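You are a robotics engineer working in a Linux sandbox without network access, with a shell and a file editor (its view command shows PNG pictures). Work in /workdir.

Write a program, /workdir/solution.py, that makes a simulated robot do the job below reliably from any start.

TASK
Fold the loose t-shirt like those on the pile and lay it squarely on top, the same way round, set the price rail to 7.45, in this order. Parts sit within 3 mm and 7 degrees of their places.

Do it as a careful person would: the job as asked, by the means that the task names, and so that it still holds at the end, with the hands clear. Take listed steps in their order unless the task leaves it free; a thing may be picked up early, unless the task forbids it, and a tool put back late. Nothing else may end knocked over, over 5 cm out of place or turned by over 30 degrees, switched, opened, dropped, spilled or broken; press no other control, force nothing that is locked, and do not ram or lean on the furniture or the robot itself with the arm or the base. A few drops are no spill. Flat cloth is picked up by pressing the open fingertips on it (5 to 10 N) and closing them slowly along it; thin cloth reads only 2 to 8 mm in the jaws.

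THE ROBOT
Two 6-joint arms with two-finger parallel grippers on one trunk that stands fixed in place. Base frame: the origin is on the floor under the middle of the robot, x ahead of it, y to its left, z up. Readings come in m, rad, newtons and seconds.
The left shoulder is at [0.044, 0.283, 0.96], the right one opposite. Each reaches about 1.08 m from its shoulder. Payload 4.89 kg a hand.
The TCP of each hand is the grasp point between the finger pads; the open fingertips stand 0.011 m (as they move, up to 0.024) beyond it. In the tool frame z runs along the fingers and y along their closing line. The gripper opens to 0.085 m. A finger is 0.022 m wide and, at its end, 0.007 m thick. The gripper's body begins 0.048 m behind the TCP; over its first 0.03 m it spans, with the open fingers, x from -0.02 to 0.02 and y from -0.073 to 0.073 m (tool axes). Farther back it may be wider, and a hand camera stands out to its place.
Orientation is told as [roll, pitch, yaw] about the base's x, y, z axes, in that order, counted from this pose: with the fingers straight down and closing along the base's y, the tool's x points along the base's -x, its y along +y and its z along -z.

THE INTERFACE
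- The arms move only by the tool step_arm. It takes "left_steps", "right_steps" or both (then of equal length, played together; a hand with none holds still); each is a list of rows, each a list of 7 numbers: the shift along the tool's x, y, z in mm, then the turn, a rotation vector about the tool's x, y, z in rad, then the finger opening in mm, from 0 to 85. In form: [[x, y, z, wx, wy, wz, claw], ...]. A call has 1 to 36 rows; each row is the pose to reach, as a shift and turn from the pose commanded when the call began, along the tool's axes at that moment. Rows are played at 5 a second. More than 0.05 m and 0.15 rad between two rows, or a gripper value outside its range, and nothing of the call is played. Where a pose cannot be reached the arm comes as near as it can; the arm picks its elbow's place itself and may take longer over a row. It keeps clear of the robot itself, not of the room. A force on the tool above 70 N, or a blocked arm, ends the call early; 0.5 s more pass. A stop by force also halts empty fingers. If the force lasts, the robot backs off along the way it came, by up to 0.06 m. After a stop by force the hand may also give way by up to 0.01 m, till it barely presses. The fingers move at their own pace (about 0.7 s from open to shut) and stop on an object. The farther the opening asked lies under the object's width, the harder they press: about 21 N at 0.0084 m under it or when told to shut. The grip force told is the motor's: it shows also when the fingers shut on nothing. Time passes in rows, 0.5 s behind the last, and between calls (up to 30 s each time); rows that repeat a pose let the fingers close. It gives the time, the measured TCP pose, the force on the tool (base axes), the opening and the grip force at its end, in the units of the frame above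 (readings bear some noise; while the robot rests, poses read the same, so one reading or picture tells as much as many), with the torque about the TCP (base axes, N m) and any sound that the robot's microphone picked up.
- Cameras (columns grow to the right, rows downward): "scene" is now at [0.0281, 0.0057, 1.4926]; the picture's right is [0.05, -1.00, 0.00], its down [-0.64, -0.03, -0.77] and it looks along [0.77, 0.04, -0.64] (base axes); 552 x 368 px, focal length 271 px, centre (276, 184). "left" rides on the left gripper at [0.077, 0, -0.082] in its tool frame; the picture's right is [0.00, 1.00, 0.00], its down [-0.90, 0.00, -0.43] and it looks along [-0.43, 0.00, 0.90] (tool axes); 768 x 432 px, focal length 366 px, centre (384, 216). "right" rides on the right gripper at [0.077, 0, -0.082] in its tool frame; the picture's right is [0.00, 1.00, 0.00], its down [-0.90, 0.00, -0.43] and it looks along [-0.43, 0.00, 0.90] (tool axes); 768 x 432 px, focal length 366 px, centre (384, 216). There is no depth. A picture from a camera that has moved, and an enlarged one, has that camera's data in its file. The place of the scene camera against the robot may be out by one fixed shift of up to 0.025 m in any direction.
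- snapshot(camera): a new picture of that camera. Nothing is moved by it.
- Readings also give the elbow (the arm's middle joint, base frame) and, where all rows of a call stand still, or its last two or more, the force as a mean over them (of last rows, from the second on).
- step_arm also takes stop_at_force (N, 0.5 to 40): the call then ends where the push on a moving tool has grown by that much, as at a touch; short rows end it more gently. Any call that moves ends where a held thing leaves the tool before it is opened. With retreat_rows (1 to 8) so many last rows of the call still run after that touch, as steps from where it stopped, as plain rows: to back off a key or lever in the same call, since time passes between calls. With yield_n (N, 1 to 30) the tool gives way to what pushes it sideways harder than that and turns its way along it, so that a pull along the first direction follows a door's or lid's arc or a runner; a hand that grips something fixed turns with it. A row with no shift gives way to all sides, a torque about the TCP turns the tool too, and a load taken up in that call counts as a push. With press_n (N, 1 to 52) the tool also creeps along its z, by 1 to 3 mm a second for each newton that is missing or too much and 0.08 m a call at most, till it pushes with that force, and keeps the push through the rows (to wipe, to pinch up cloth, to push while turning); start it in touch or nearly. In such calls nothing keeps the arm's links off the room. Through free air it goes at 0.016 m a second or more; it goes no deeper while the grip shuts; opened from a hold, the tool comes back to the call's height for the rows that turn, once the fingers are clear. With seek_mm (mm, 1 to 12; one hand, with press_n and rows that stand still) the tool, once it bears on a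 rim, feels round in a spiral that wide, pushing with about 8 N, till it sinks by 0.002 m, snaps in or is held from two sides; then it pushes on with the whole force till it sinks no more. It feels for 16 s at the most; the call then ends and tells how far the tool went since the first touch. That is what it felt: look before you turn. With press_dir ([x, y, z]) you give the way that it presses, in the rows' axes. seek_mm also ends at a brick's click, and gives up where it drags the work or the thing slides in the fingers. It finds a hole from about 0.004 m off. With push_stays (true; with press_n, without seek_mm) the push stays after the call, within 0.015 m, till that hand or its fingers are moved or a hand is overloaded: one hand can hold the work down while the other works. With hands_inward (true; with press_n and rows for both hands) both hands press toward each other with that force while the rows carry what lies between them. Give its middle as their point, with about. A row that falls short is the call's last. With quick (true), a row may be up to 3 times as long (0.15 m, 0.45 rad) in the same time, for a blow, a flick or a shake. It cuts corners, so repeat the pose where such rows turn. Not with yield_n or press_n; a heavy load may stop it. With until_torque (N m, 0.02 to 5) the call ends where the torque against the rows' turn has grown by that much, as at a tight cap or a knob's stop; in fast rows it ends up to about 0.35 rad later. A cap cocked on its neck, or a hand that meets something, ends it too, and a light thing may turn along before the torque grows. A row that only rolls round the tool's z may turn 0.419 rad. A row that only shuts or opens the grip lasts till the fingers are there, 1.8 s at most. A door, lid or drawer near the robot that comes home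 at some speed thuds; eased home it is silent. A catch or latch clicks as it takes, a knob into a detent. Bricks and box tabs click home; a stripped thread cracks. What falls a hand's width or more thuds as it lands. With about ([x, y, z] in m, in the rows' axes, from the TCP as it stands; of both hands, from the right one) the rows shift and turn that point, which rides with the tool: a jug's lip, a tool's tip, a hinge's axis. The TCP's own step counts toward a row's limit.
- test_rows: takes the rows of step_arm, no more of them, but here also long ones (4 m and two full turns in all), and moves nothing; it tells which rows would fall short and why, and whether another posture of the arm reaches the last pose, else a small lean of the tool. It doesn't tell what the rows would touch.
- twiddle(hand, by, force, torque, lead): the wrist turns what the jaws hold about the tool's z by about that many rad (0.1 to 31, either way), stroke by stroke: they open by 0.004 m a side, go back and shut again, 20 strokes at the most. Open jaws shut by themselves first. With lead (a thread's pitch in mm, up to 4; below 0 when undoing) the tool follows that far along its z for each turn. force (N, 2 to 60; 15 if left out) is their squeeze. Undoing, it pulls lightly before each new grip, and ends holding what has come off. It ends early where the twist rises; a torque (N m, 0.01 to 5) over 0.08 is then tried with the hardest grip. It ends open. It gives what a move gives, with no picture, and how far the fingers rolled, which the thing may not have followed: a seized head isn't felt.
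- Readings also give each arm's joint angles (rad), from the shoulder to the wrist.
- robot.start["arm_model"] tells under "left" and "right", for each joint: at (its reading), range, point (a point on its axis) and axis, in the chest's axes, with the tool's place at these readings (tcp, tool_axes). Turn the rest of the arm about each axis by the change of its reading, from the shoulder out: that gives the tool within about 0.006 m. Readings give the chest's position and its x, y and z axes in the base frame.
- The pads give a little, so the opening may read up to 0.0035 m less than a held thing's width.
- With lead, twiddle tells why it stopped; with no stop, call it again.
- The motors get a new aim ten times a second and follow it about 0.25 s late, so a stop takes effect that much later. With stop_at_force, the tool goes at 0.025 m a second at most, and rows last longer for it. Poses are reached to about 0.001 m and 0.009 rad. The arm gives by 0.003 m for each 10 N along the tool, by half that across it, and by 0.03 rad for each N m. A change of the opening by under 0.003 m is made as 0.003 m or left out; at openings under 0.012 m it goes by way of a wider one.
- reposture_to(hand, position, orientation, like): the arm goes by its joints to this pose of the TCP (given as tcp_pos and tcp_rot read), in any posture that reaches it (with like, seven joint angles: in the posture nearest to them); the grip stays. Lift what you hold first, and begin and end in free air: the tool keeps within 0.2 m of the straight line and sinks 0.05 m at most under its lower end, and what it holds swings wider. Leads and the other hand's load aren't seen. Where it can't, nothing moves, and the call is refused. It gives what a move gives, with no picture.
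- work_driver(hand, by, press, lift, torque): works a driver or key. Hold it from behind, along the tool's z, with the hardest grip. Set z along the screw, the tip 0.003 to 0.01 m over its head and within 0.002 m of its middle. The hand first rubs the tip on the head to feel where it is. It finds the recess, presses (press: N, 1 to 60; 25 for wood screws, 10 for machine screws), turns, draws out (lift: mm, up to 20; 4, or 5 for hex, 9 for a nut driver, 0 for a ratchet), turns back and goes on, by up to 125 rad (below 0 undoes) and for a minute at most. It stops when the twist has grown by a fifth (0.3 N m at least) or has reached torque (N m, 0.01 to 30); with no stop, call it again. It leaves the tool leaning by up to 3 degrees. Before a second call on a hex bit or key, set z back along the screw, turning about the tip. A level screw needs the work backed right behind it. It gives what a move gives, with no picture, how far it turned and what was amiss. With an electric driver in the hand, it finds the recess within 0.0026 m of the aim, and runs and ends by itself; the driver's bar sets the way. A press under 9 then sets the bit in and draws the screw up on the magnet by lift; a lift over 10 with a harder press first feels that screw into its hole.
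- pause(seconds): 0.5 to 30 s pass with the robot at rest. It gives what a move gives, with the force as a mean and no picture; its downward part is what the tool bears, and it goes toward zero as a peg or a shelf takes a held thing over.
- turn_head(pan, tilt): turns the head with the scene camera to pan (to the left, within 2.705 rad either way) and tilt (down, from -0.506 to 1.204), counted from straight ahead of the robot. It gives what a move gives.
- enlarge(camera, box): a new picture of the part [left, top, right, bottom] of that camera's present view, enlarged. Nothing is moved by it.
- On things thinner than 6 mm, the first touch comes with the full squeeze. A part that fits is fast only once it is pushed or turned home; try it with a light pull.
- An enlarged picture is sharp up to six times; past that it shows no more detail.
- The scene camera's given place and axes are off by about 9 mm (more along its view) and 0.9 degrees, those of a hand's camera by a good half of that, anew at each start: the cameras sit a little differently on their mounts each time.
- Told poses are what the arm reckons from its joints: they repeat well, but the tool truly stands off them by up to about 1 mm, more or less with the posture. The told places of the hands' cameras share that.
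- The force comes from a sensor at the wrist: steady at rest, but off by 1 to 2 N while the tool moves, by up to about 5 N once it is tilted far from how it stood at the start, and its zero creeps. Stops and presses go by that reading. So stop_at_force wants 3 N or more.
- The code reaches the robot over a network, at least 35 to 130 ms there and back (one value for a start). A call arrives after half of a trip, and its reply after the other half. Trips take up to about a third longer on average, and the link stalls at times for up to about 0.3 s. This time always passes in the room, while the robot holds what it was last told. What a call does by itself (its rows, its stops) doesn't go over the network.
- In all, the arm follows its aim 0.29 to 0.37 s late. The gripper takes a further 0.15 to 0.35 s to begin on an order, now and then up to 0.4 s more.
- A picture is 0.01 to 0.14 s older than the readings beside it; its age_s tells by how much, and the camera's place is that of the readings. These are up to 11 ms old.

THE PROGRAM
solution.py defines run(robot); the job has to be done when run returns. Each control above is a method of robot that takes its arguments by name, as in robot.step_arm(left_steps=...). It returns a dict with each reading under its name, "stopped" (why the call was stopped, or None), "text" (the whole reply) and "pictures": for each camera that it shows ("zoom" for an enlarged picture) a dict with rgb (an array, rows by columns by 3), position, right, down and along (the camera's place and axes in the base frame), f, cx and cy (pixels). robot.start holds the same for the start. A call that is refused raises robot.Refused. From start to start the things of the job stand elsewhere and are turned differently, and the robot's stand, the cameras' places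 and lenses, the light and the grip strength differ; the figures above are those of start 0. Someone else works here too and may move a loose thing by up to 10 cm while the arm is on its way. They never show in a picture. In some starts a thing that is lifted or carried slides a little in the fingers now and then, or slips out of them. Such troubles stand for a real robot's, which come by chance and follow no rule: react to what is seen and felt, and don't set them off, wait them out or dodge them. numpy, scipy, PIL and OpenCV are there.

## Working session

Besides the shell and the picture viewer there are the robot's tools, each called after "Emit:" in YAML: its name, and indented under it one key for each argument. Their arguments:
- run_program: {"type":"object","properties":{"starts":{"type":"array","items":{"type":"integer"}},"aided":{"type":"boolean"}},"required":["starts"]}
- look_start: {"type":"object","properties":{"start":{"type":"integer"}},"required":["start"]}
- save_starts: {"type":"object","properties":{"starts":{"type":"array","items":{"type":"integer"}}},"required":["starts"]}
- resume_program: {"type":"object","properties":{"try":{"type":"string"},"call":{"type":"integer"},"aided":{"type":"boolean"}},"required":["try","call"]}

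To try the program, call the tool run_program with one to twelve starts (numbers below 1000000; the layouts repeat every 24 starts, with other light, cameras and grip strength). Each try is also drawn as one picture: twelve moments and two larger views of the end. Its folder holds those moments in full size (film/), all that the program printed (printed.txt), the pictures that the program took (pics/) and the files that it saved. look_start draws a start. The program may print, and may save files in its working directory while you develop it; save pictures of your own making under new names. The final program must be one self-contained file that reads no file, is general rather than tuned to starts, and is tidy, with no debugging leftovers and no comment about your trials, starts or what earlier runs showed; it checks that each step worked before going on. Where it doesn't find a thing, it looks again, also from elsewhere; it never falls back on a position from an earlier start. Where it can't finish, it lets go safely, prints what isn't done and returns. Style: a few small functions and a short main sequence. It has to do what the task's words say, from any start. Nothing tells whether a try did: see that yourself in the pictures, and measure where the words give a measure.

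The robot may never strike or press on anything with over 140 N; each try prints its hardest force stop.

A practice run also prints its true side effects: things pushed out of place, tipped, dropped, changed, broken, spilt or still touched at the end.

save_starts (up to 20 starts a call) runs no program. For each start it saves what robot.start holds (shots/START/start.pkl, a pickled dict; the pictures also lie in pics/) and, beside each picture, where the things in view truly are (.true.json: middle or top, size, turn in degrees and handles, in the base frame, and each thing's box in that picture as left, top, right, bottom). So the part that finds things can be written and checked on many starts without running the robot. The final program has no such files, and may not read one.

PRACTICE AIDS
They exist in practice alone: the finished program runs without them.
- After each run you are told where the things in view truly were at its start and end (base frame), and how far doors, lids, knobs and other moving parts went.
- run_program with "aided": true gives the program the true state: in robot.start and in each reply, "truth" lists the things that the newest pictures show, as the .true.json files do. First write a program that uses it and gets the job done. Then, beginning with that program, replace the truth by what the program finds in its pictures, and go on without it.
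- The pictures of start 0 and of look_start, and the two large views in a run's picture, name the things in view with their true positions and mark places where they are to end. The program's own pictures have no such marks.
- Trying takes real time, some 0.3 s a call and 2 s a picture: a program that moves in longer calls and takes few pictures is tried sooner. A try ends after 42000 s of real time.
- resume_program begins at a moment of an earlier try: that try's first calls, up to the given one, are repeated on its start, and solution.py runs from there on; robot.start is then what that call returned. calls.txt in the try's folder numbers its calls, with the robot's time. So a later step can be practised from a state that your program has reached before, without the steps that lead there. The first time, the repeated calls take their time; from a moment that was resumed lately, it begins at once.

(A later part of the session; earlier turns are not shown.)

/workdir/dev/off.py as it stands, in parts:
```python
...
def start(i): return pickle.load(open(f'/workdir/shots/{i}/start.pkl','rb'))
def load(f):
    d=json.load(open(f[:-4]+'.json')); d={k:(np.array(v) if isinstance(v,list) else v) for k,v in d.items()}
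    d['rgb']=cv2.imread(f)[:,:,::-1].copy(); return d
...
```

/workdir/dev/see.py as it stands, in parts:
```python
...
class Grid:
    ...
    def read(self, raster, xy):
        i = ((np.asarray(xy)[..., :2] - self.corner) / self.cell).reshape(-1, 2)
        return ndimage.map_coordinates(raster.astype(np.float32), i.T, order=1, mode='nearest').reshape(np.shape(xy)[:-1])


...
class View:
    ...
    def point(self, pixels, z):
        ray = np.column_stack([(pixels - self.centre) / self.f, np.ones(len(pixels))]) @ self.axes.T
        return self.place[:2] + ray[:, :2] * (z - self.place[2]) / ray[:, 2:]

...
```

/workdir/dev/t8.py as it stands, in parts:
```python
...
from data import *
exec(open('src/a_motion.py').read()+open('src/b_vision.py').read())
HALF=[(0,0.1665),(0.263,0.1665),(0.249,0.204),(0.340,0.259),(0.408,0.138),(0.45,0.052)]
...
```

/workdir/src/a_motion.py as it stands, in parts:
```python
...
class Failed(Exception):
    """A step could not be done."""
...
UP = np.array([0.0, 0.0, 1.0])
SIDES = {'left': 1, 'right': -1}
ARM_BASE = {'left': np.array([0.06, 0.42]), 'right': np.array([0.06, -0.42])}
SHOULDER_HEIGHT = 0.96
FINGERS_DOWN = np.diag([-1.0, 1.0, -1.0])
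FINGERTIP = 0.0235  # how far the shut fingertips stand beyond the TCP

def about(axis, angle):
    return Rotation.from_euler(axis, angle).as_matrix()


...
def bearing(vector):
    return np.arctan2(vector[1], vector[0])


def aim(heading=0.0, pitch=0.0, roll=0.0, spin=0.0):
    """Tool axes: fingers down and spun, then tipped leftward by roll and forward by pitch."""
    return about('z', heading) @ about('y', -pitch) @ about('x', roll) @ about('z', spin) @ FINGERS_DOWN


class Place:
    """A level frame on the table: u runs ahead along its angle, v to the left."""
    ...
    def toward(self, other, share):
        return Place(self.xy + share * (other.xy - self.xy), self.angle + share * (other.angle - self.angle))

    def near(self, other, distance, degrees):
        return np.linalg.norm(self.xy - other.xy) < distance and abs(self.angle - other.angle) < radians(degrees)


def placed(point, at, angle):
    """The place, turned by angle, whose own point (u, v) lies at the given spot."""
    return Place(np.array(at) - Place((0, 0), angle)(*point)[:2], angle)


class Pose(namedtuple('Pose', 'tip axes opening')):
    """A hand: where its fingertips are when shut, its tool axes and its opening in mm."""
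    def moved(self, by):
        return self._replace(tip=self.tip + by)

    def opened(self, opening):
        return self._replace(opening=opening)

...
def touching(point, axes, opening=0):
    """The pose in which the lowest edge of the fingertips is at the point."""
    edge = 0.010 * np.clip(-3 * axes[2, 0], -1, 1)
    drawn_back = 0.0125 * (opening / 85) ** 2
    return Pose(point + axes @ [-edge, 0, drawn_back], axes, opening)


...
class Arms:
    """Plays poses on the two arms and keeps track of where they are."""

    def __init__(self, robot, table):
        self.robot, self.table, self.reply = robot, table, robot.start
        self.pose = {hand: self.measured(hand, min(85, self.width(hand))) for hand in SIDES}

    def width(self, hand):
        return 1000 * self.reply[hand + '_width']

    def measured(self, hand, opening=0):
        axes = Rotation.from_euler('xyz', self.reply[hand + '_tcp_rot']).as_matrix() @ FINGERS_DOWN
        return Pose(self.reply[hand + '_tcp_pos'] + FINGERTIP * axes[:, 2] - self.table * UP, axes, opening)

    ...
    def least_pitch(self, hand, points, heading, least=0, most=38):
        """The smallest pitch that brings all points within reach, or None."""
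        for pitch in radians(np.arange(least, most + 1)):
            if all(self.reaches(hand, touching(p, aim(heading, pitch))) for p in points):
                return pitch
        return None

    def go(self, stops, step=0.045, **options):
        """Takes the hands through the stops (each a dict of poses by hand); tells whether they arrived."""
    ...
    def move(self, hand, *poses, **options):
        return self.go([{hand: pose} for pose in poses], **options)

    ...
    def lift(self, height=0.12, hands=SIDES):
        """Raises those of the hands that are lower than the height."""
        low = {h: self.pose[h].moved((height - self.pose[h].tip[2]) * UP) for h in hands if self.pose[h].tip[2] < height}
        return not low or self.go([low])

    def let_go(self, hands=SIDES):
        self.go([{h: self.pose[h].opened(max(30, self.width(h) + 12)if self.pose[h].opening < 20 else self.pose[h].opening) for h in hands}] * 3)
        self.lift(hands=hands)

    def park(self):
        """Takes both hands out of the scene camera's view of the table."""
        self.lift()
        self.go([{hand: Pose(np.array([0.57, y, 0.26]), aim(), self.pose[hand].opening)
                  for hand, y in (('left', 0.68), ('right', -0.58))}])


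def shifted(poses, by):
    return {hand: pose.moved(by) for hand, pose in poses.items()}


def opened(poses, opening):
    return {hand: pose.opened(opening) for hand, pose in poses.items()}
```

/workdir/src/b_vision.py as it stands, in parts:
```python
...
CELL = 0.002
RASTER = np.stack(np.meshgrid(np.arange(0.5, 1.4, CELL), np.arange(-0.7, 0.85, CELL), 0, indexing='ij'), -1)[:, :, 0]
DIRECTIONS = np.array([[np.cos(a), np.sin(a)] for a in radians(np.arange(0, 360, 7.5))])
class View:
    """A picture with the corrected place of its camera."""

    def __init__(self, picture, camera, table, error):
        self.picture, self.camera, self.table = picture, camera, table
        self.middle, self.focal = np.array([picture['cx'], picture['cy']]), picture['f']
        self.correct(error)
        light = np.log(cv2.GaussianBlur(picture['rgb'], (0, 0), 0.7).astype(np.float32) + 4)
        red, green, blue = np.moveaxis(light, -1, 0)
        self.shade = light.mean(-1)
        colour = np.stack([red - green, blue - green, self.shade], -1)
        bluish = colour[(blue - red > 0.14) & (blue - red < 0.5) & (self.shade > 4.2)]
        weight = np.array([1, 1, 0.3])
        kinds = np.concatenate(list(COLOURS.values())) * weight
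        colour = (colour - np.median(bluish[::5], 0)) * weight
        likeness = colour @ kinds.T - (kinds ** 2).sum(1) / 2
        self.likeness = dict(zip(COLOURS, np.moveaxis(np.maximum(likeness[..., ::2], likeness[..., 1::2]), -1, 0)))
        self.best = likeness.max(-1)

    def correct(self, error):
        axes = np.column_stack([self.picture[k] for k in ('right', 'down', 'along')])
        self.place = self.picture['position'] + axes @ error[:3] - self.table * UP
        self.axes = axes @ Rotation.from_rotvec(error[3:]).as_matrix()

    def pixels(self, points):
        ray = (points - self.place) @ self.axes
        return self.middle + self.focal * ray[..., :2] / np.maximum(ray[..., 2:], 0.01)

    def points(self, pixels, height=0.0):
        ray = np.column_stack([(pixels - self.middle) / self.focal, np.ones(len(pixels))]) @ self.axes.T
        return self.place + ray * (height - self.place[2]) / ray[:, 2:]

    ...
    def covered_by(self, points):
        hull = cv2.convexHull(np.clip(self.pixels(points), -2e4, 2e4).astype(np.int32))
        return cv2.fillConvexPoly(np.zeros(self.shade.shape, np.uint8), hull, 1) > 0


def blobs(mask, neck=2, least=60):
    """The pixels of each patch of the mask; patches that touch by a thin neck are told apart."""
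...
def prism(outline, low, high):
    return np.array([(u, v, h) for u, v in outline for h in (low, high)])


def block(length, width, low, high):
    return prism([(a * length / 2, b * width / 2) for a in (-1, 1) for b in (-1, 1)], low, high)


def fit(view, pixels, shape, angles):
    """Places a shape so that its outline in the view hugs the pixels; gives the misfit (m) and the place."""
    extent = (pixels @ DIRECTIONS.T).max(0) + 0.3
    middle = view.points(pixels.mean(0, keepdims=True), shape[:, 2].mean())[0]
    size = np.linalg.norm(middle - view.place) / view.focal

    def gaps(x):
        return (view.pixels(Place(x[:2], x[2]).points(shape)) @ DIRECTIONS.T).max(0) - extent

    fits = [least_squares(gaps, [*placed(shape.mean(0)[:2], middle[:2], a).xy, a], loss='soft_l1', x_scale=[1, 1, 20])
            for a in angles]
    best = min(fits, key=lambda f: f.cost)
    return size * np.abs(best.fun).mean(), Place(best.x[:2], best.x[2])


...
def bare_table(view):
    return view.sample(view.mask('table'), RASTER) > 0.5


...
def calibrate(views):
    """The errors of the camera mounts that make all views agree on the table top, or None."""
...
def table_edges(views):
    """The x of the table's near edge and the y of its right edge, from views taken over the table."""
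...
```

View /workdir/pics/m.png

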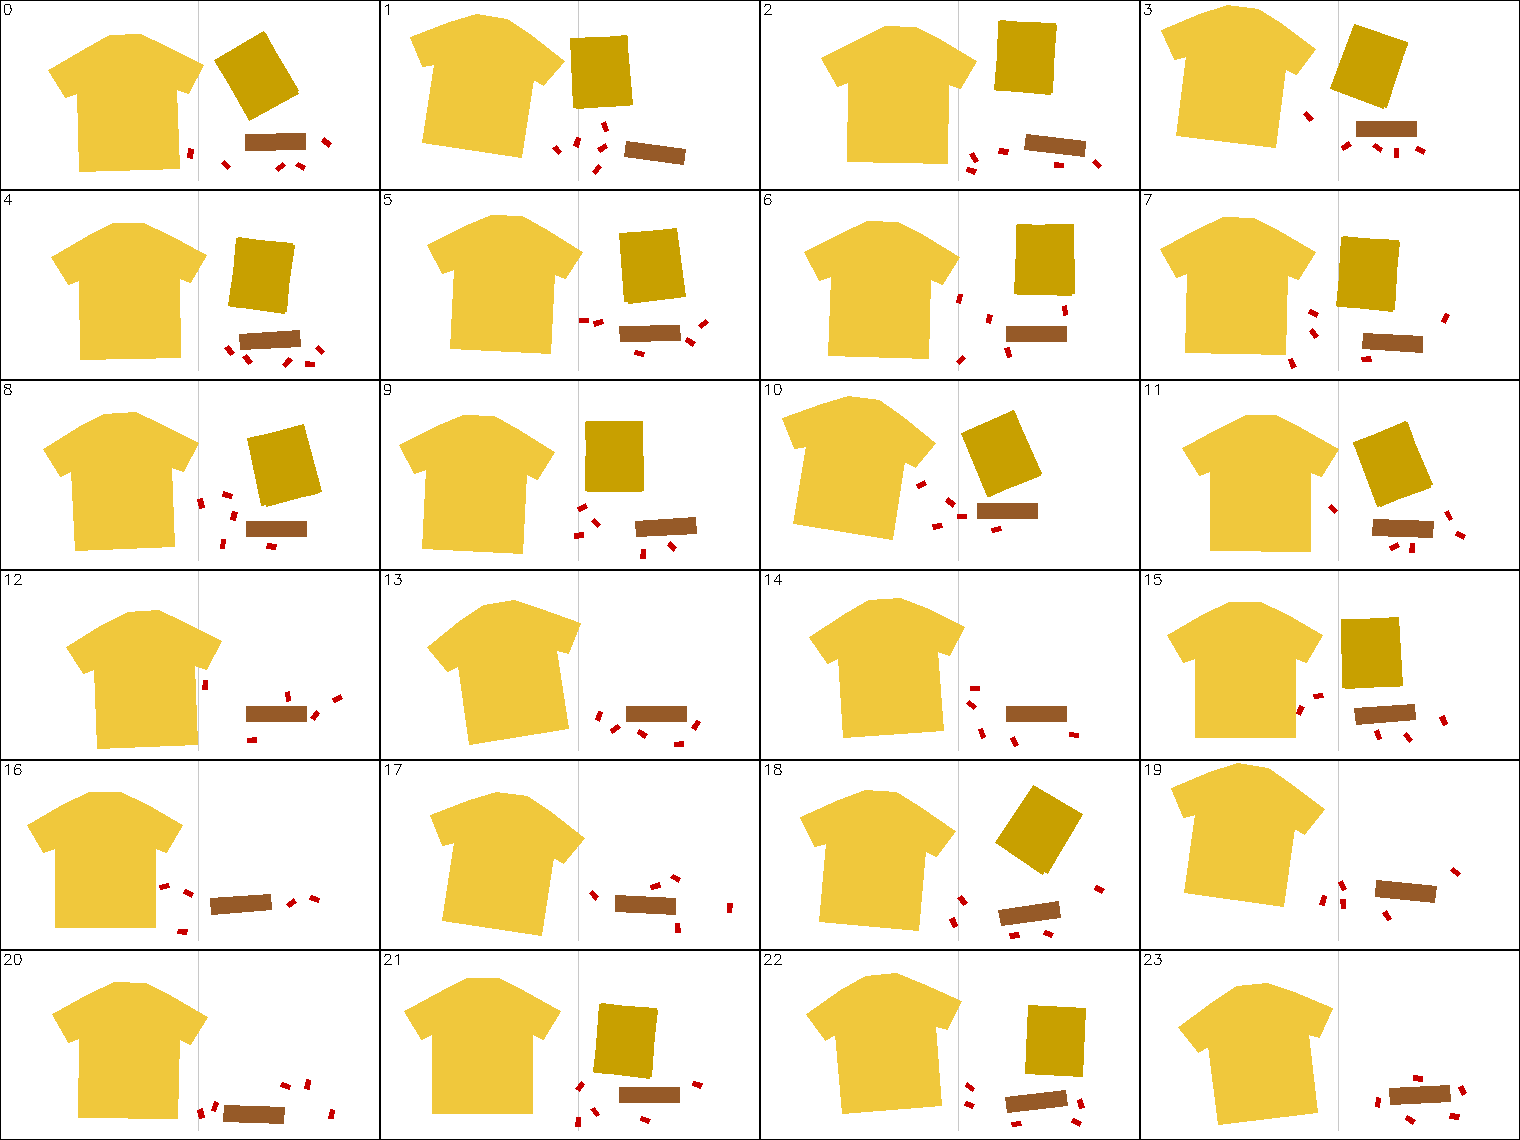

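```bash
cd /workdir; python3 - <<'E'
s=open('src/a_motion.py').read()
s=s.replace("""    def __init__(self, robot, table):
        self.robot, self.table, self.reply = robot, table, robot.start
""","""    def __init__(self, robot):
        self.robot, self.table, self.reply = robot, ROUGH_TABLE_HEIGHT, robot.start
""")
s=s.replace("SHOULDER_HEIGHT = 0.96\n","SHOULDER_HEIGHT = 0.96\nROUGH_TABLE_HEIGHT = 0.74  # the cameras are calibrated to it; the arms measure the true height by touch\n")
a=s.index("    def let_go("); b=s.index("    def park(")
s=s[:a]+'''    def let_go(self, hands=SIDES):
        self.play([{h: self.pose[h].opened(min(85, max(30, self.width(h) + 12))) for h in hands}] * 3)
        self.lift(hands=hands)

'''+s[b:]
s=s.replace("def shifted(poses, by):",'''def carried(pose, start, now):
    """The pose that goes along with a thing as it moves from start to now."""
    turn = about('z', now.angle - start.angle)
    return Pose(now() + turn @ (pose.tip - start()), turn @ pose.axes, pose.opening)


def shifted(poses, by):''')
open('src/a_motion.py','w').write(s)
s=open('src/b_vision.py').read()
s=s.replace("def __init__(self, picture, camera, table, error):\n        self.picture, self.camera, self.table = picture, camera, table","def __init__(self, picture, camera, error):\n        self.picture, self.camera = picture, camera")
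s=s.replace("- self.table * UP","- ROUGH_TABLE_HEIGHT * UP")
s=s.replace("""    extent = (pixels @ DIRECTIONS.T).max(0) + 0.3
""","""    extent = (pixels @ DIRECTIONS.T).max(0)
""")
s=s.replace("""        return (view.pixels(Place(x[:2], x[2]).points(shape)) @ DIRECTIONS.T).max(0) - extent
""","""        gap = (view.pixels(Place(x[:2], x[2]).points(shape)) @ DIRECTIONS.T).max(0) - extent
        return gap - np.clip(gap.mean(), -1.5, 1.0)
""")
open('src/b_vision.py','w').write(s)
E
cat > src/c_cell.py <<'E'
# ---------------------------------------------------------------- the work place

SHIRT_SIDE, RAIL_SIDE = (0.83, 0.25), (0.8, -0.23)
LOOKOUTS = [Pose(np.array([0.66, 0.08, 0.39]), aim(radians(20), radians(12)), 85),
            Pose(np.array([0.62, -0.25, 0.32]), aim(), 85),
            Pose(np.array([0.74, -0.28, 0.30]), aim(radians(90)), 85),
            Pose(np.array([0.74, -0.12, 0.30]), aim(radians(-90)), 85)]


class Cell:
    """The robot at its table: the arms, the calibrated cameras and what is known of the table."""

    def __init__(self, robot):
        self.robot, self.arms = robot, Arms(robot)
        self.errors = dict.fromkeys(('right', 'scene'), np.zeros(6))
        robot.turn_head(pan=0.0, tilt=0.7)
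        self.overview = self.snapshot('scene')
        self.arms.park()
        views = []
        for lower in (0.0, 0.06):
            views += [self.zoom(SHIRT_SIDE), self.zoom(RAIL_SIDE)]
            views += [self.look_from(pose.moved(-lower * UP)) for pose in LOOKOUTS]
            self.arms.park()
            self.errors = calibrate(views) or self.errors
            if self.errors['right'].any():
                break
        else:
            raise Failed('the cameras could not be calibrated')
        self.near_edge, self.right_edge = table_edges(views[-2:])
        self.top = np.array([[x, y, 0] for x in (self.near_edge, 1.25) for y in (self.right_edge, 0.8)])
        self.feel_table()

    def snapshot(self, camera):
        return View(self.robot.snapshot(camera=camera)['pictures'][camera], camera, self.errors[camera])

    def zoom(self, xy, span=0.8):
        half = span * self.overview.focal * np.array([1 / 2, 1 / 3])
        middle = np.clip(self.overview.pixels(np.array([*xy[:2], 0])), half, 2 * self.overview.middle - half)
        box = np.concatenate([middle - half, middle + half]).astype(int).tolist()
        return View(self.robot.enlarge(camera='scene', box=box)['pictures']['zoom'], 'scene', self.errors['scene'])

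    def look_from(self, pose):
        self.arms.move('right', pose, pose)
        return self.snapshot('right')

    def survey(self):
        """Views of the right half of the table, each taken only when the ones before were not enough."""
        self.arms.park()
        yield self.zoom(RAIL_SIDE)
        yield self.zoom(SHIRT_SIDE)
        for pose in LOOKOUTS[::-1]:
            yield self.look_from(pose)

    def free_spot(self, allowed, near, room=0.05):
        """The allowed spot of bare table that has room around it and is nearest to a point."""
        self.arms.park()
        clear = CELL * ndimage.distance_transform_edt(bare_table(self.zoom(RAIL_SIDE)))
        x, y = RASTER[..., 0], RASTER[..., 1]
        allowed = allowed & (x > self.near_edge + 0.03) & (y > self.right_edge + 0.03) & (x < 0.88)
        cost = np.hypot(x - near[0], y - near[1]) + 30 * np.maximum(room - clear, 0)
        return RASTER[allowed][cost[allowed].argmin()]

    def feel_table(self):
        arms = self.arms
        spot = self.free_spot(RASTER[..., 1] < 0.05, near=RAIL_SIDE, room=0.06)
        arms.move('right', Pose(spot + 0.12 * UP, aim(), 0), Pose(spot + 0.025 * UP, aim(), 0))
        arms.move('right', Pose(spot - 0.025 * UP, aim(), 0), step=0.002, stop_at_force=3)
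        if not arms.reply['stopped']:
            raise Failed('the table top was not felt')
        arms.table += arms.pose['right'].tip[2] + 0.0003 * arms.reply['right_contact_force'][2]
        arms.pose = {hand: arms.measured(hand, pose.opening) for hand, pose in arms.pose.items()}
        arms.lift()

    def find(self, views, colour, shape, angles, misfit, neck=2):
        """The place of a thing in the first of the views that shows it well, or None."""
        for view in views:
            mask = view.mask(colour) & view.covered_by(np.vstack([self.top, self.top + 0.055 * UP]))
            fits = [fit(view, pixels, shape, angles) for pixels in blobs(mask, neck)]
            if fits and min(f[0] for f in fits) < misfit:
                return min(fits, key=lambda f: f[0])[1]
        return None


E
cat > src/d_shirt.py <<'E'
# ---------------------------------------------------------------- handling cloth

def vee(frame, u, height, pitch=0, opening=0, apart=0.066):
    """Both hands side by side at u, leaning outward, their jaws closing along u."""
    return {hand: Pose(frame(u, side * apart, height), aim(frame.angle, radians(pitch), radians(-20 * side), -np.pi / 2), opening)
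            for hand, side in SIDES.items()}


def approach(cell, poses):
    cell.arms.lift()
    cell.arms.go([shifted(poses, 0.09 * UP)])
    return cell.arms.go([shifted(poses, 0.008 * UP)])


def slide(cell, poses, start, goal, force):
    """Presses the fingertips on a thing and draws it over the table from start to goal."""
    if approach(cell, poses):
        count = int(max(np.linalg.norm(goal.xy - start.xy) / 0.012, abs(goal.angle - start.angle) / 0.12)) + 2
        shares = np.clip(np.linspace(-4 / count, 1, min(36, count + 5)), 0, 1)
        cell.arms.play([{h: carried(cell.arms.pose[h], start, start.toward(goal, share)) for h in poses} for share in shares],
                       press_n=force)
    cell.arms.lift()


def pinch(cell, poses, inward):
    """Presses the open fingertips on the cloth and shuts them along it, the inner finger standing still."""
    arms = cell.arms
    if not approach(cell, poses):
        return False
    arms.play([{h: arms.pose[h].moved(inward[h] * share * pose.opening / 2000).opened((1 - share) * pose.opening)
                for h, pose in poses.items()} for share in (0, 0, 0, 1 / 3, 2 / 3, 1, 1, 1)], press_n=7)
    return holds_cloth(arms)


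def holds_cloth(arms):
    return all(arms.width(hand) > 1.5 for hand in SIDES)


def release(arms, outward, wipe):
    """Opens the jaws and wipes outward, which lays the pinched edge flat."""
    arms.play([{h: arms.pose[h].moved(out * outward[h] + up * UP).opened(30) for h in SIDES}
               for out, up in [(0, 0), (0.015, 0), (0.015 + wipe / 3, 0), (0.015 + 2 * wipe / 3, 0), (0.015 + wipe, 0),
                               (0.015 + wipe, 0.02), (0.015 + wipe, 0.05), (0.015 + wipe, 0.09)]])


# ---------------------------------------------------------------- folding the shirt

# Half outlines of the shirt, with u from the hem to the collar and v from its middle line.
SPREAD = [(0, 0.1665), (0.249, 0.204), (0.340, 0.259), (0.408, 0.138), (0.45, 0.052)]
FOLDED = [(0, 0.090), (0.425, 0.096), (0.45, 0.052)]
CUFF_GRIP, CUFF_SLANT, HEM_GRIP = (0.318, 0.234), radians(31), (0.011, 0.1565)
PACKET_LENGTH = 0.225


def outline(left, right, thickness):
    return prism(left + [(u, -v) for u, v in right], 0.001, thickness)


STAGES = {'open': outline(SPREAD, SPREAD, 0.003), 'half': outline(SPREAD, FOLDED, 0.004),
          'strip': outline(FOLDED, FOLDED, 0.006), 'packet': block(PACKET_LENGTH, 0.19, 0.002, 0.014)}


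def find_shirt(cell, stage, angle):
    cell.arms.park()
    view = cell.zoom(SHIRT_SIDE)
    fits = [fit(view, b, STAGES[stage], [angle]) for b in blobs(view.mask('yellow'), 3, 2000)]
    misfit, place = min((f for f in fits if f[1].xy[1] > 0.03), key=lambda f: f[0])
    print(stage, 'misfit %.1f' % (misfit * 1000), place.xy.round(3), np.degrees(place.angle).round(1), 't', cell.arms.reply['t'])
    return place


def outward_pose(arms, hand, point, opening, least=0):
    heading = bearing(point[:2] - ARM_BASE[hand])
    return touching(point, aim(heading, arms.least_pitch(hand, [point], heading, least) or radians(least)), opening)


def fold_side(cell, shirt, side):
    """Takes the cuff and the hem corner of one side and folds them over the back."""
    arms = cell.arms
    slant = side * CUFF_SLANT
    out = {'left': side * Place((0, 0), shirt.angle + slant).v, 'right': side * shirt.v}
    cuff, hem = shirt(CUFF_GRIP[0], side * CUFF_GRIP[1]), shirt(HEM_GRIP[0], side * HEM_GRIP[1])
    first = arms.least_pitch('left', [cuff], shirt.angle + slant)
    last = arms.least_pitch('left', [shirt(0.33, -side * 0.07)], shirt.angle - slant)
    hem_axes = aim(shirt.angle, radians(20))
    if not pinch(cell, {'left': touching(cuff, aim(shirt.angle + slant, first), 46), 'right': touching(hem, hem_axes, 46)},
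                 {hand: -way for hand, way in out.items()}):
        return arms.let_go()

    def over(u, v, line, share, extra):
        turn, flap = np.pi * share, v - line
        return shirt(u, side * (line + flap * np.cos(turn) + 0.006 * share),
                     0.85 * flap * np.sin(turn) + 0.002 + (0.010 + extra) * share)

    arms.go([{'left': touching(over(0.330, 0.214, 0.092, share, 0.003 * (side > 0)),
                               aim(shirt.angle + slant * np.cos(np.pi * share), first + (last - first) * share)),
              'right': touching(over(0.011, 0.1335, 0.086, share, 0), hem_axes)} for share in np.arange(1, 17) / 16])
    print('held', arms.width('left'), arms.width('right'))
    release(arms, {'left': -side * Place((0, 0), shirt.angle - slant).v, 'right': -side * shirt.v}, 0.015)


def fold_hem(cell, shirt):
    """Takes the overhanging hem by its faces, draws the strip back and lays the hem on the shoulders."""
    arms = cell.arms
    grip, reach = 0.028, 0.19
    arms.go([vee(shirt, -0.07, 0.12, 30, 70), vee(shirt, -0.03, 0.025, 65, 70)])
    arms.go([vee(shirt, grip, -0.002, 65, 70)], step=0.012)
    cell.zoom((0.62, shirt.xy[1]), 0.5)
    arms.play([vee(shirt, grip, -0.002, 65, opening) for opening in (45, 20, 0, 0, 0)])
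    print('faces', arms.width('left'), arms.width('right'))
    if not holds_cloth(arms):
        return arms.let_go()
    crease = Place((cell.near_edge + 0.01, shirt.xy[1]), 0)
    arc = [vee(crease, -reach * np.cos(turn) - 0.02 * i / 20, reach * np.sin(turn) * (1 - 0.12 * min(1, i / 8)) + 0.018 * i / 20,
               25 * max(0, 1 - i / 6), apart=0.0665) for i, turn in enumerate(np.linspace(radians(30), np.pi, 21))]
    arms.go([vee(shirt, grip + 0.002, 0.03, 60), arc[0]], step=0.015)
    arms.go(arc[1:])
    print('held', arms.width('left'), arms.width('right'))
    release(arms, dict.fromkeys(SIDES, crease.u), 0.02)


E
cat > dev/build.sh <<'E'
cd /workdir; cat src/[a-y]_*.py > solution.py; if [ -n "$1" ]; then cat dev/hooks.py "$@" >> solution.py; else cat src/z_main.py >> solution.py; fi; python3 -m py_compile solution.py
E
cat > dev/hooks.py <<'E'

np.set_printoptions(precision=3,suppress=True,linewidth=200)
_play=Arms.play
def play(self,rows,**o):
    ok=_play(self,rows,**o)
    if not ok and 'stop_at_force' not in o:
        print('  NOT ARRIVED t=%.0f'%self.reply['t'],self.reply['stopped'],o,*['%s want %s got %s'%(h,g.tip,self.measured(h).tip) for h,g in rows[-1].items()])
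    return ok
Arms.play=play
E
cat > dev/x1.py <<'E'
def bring(cell,stage,shirt,goal,spots,one,tol=(0.012,3)):
    for k in range(2):
        if shirt.near(goal,*tol): break
        if one:
            poses={'left':touching(shirt(*one[:2],0.004),aim(shirt.angle+one[2]),85)}
        else:
            poses={h:outward_pose(cell.arms,h,shirt(*p,0.004),20,20 if h=='right' else 5) for h,p in spots.items()}
        slide(cell,poses,shirt,goal,4); shirt=find_shirt(cell,stage,goal.angle); print('   goal',goal.xy,np.degrees(goal.angle))
    return shirt
def run(robot):
    cell=Cell(robot); arms=cell.arms; e=cell.near_edge
    print('table',arms.table,e,cell.right_edge,'t',arms.reply['t'])
    one=int(robot.start['left_tcp_pos'][0]*1e4)%2; print('one hand',one)
    shirt=find_shirt(cell,'open',0)
    if shirt.xy[1]>0.255:
        shirt=bring(cell,'open',shirt,placed((0,-0.1665),(e+0.03,0.09),radians(7)),{'left':(0.33,-0.15),'right':(0.025,-0.145)},one and (0.2,-0.13,np.pi/2),(0.02,4))
    fold_side(cell,shirt,-1)
    shirt=find_shirt(cell,'half',shirt.angle)
    shirt=bring(cell,'half',shirt,placed((0,0.1665),(e+0.025,0.285),radians(16)),{'left':(0.31,-0.075),'right':(0.025,-0.07)},one and (0.2,-0.06,np.pi/2))
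    fold_side(cell,shirt,1)
    shirt=find_shirt(cell,'strip',shirt.angle)
    shirt=bring(cell,'strip',shirt,Place((e-0.035,0.17),0),{'left':(0.06,0.06),'right':(0.06,-0.06)} if 0 else {'left':(0.3,0.05),'right':(0.06,0.0)},one and (0.1,0,0),(0.006,2))
    fold_hem(cell,shirt)
    find_shirt(cell,'packet',0); cell.zoom((0.72,0.17),0.4)
E
bash dev/build.sh dev/x1.py; python3 - <<'E'
import pickle
for i in range(24):
    s=pickle.load(open(f'/workdir/shots/{i}/start.pkl','rb')); print(i,int(s['left_tcp_pos'][0]*1e4)%2,end=' | ')
print(s['arm_model']['left'])
E
```

```text
0 1 | 1 1 | 2 1 | 3 0 | 4 1 | 5 0 | 6 1 | 7 0 | 8 1 | 9 1 | 10 1 | 11 0 | 12 1 | 13 0 | 14 0 | 15 1 | 16 0 | 17 1 | 18 1 | 19 1 | 20 0 | 21 0 | 22 0 | 23 0 | {'at': [0.30735, 0.36617, 0.0, 1.51128, 1.87797, 1.57062, 0.30665], 'range': [[-2.96706, 2.96706], [-1.65806, 1.95477], [0.0, 0.0], [0.03491, 2.86234], [-1.15192, 4.76475], [-2.96706, 2.96706], [-3.05433, 3.05433]], 'point': [[0.06, 0.42, 0.0], [0.0183, 0.2885, 0.0], [0.0183, 0.2885, 0.0], [0.203, 0.3673, 0.3968], [0.5592, 0.2543, 0.2785], [0.5207, 0.1332, 0.2785], [0.6161, 0.1029, 0.1785]], 'axis': [[0.0, 0.0, -1.0], [0.3025, 0.9532, 0.0], [0.0, 0.0, 0.0], [0.3025, 0.9532, 0.0], [-0.3025, -0.9532, 0.0], [0.9532, -0.3025, 0.0005], [-0.0004, 0.0004, 1.0]], 'slides': [False, False, False, False, False, False, False], 'tcp': [0.6162, 0.1029, 0.0365], 'tool_axes': [[-1.0, 0.0006, -0.0004], [0.0006, 1.0, -0.0004], [0.0004, -0.0004, -1.0]]}
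```

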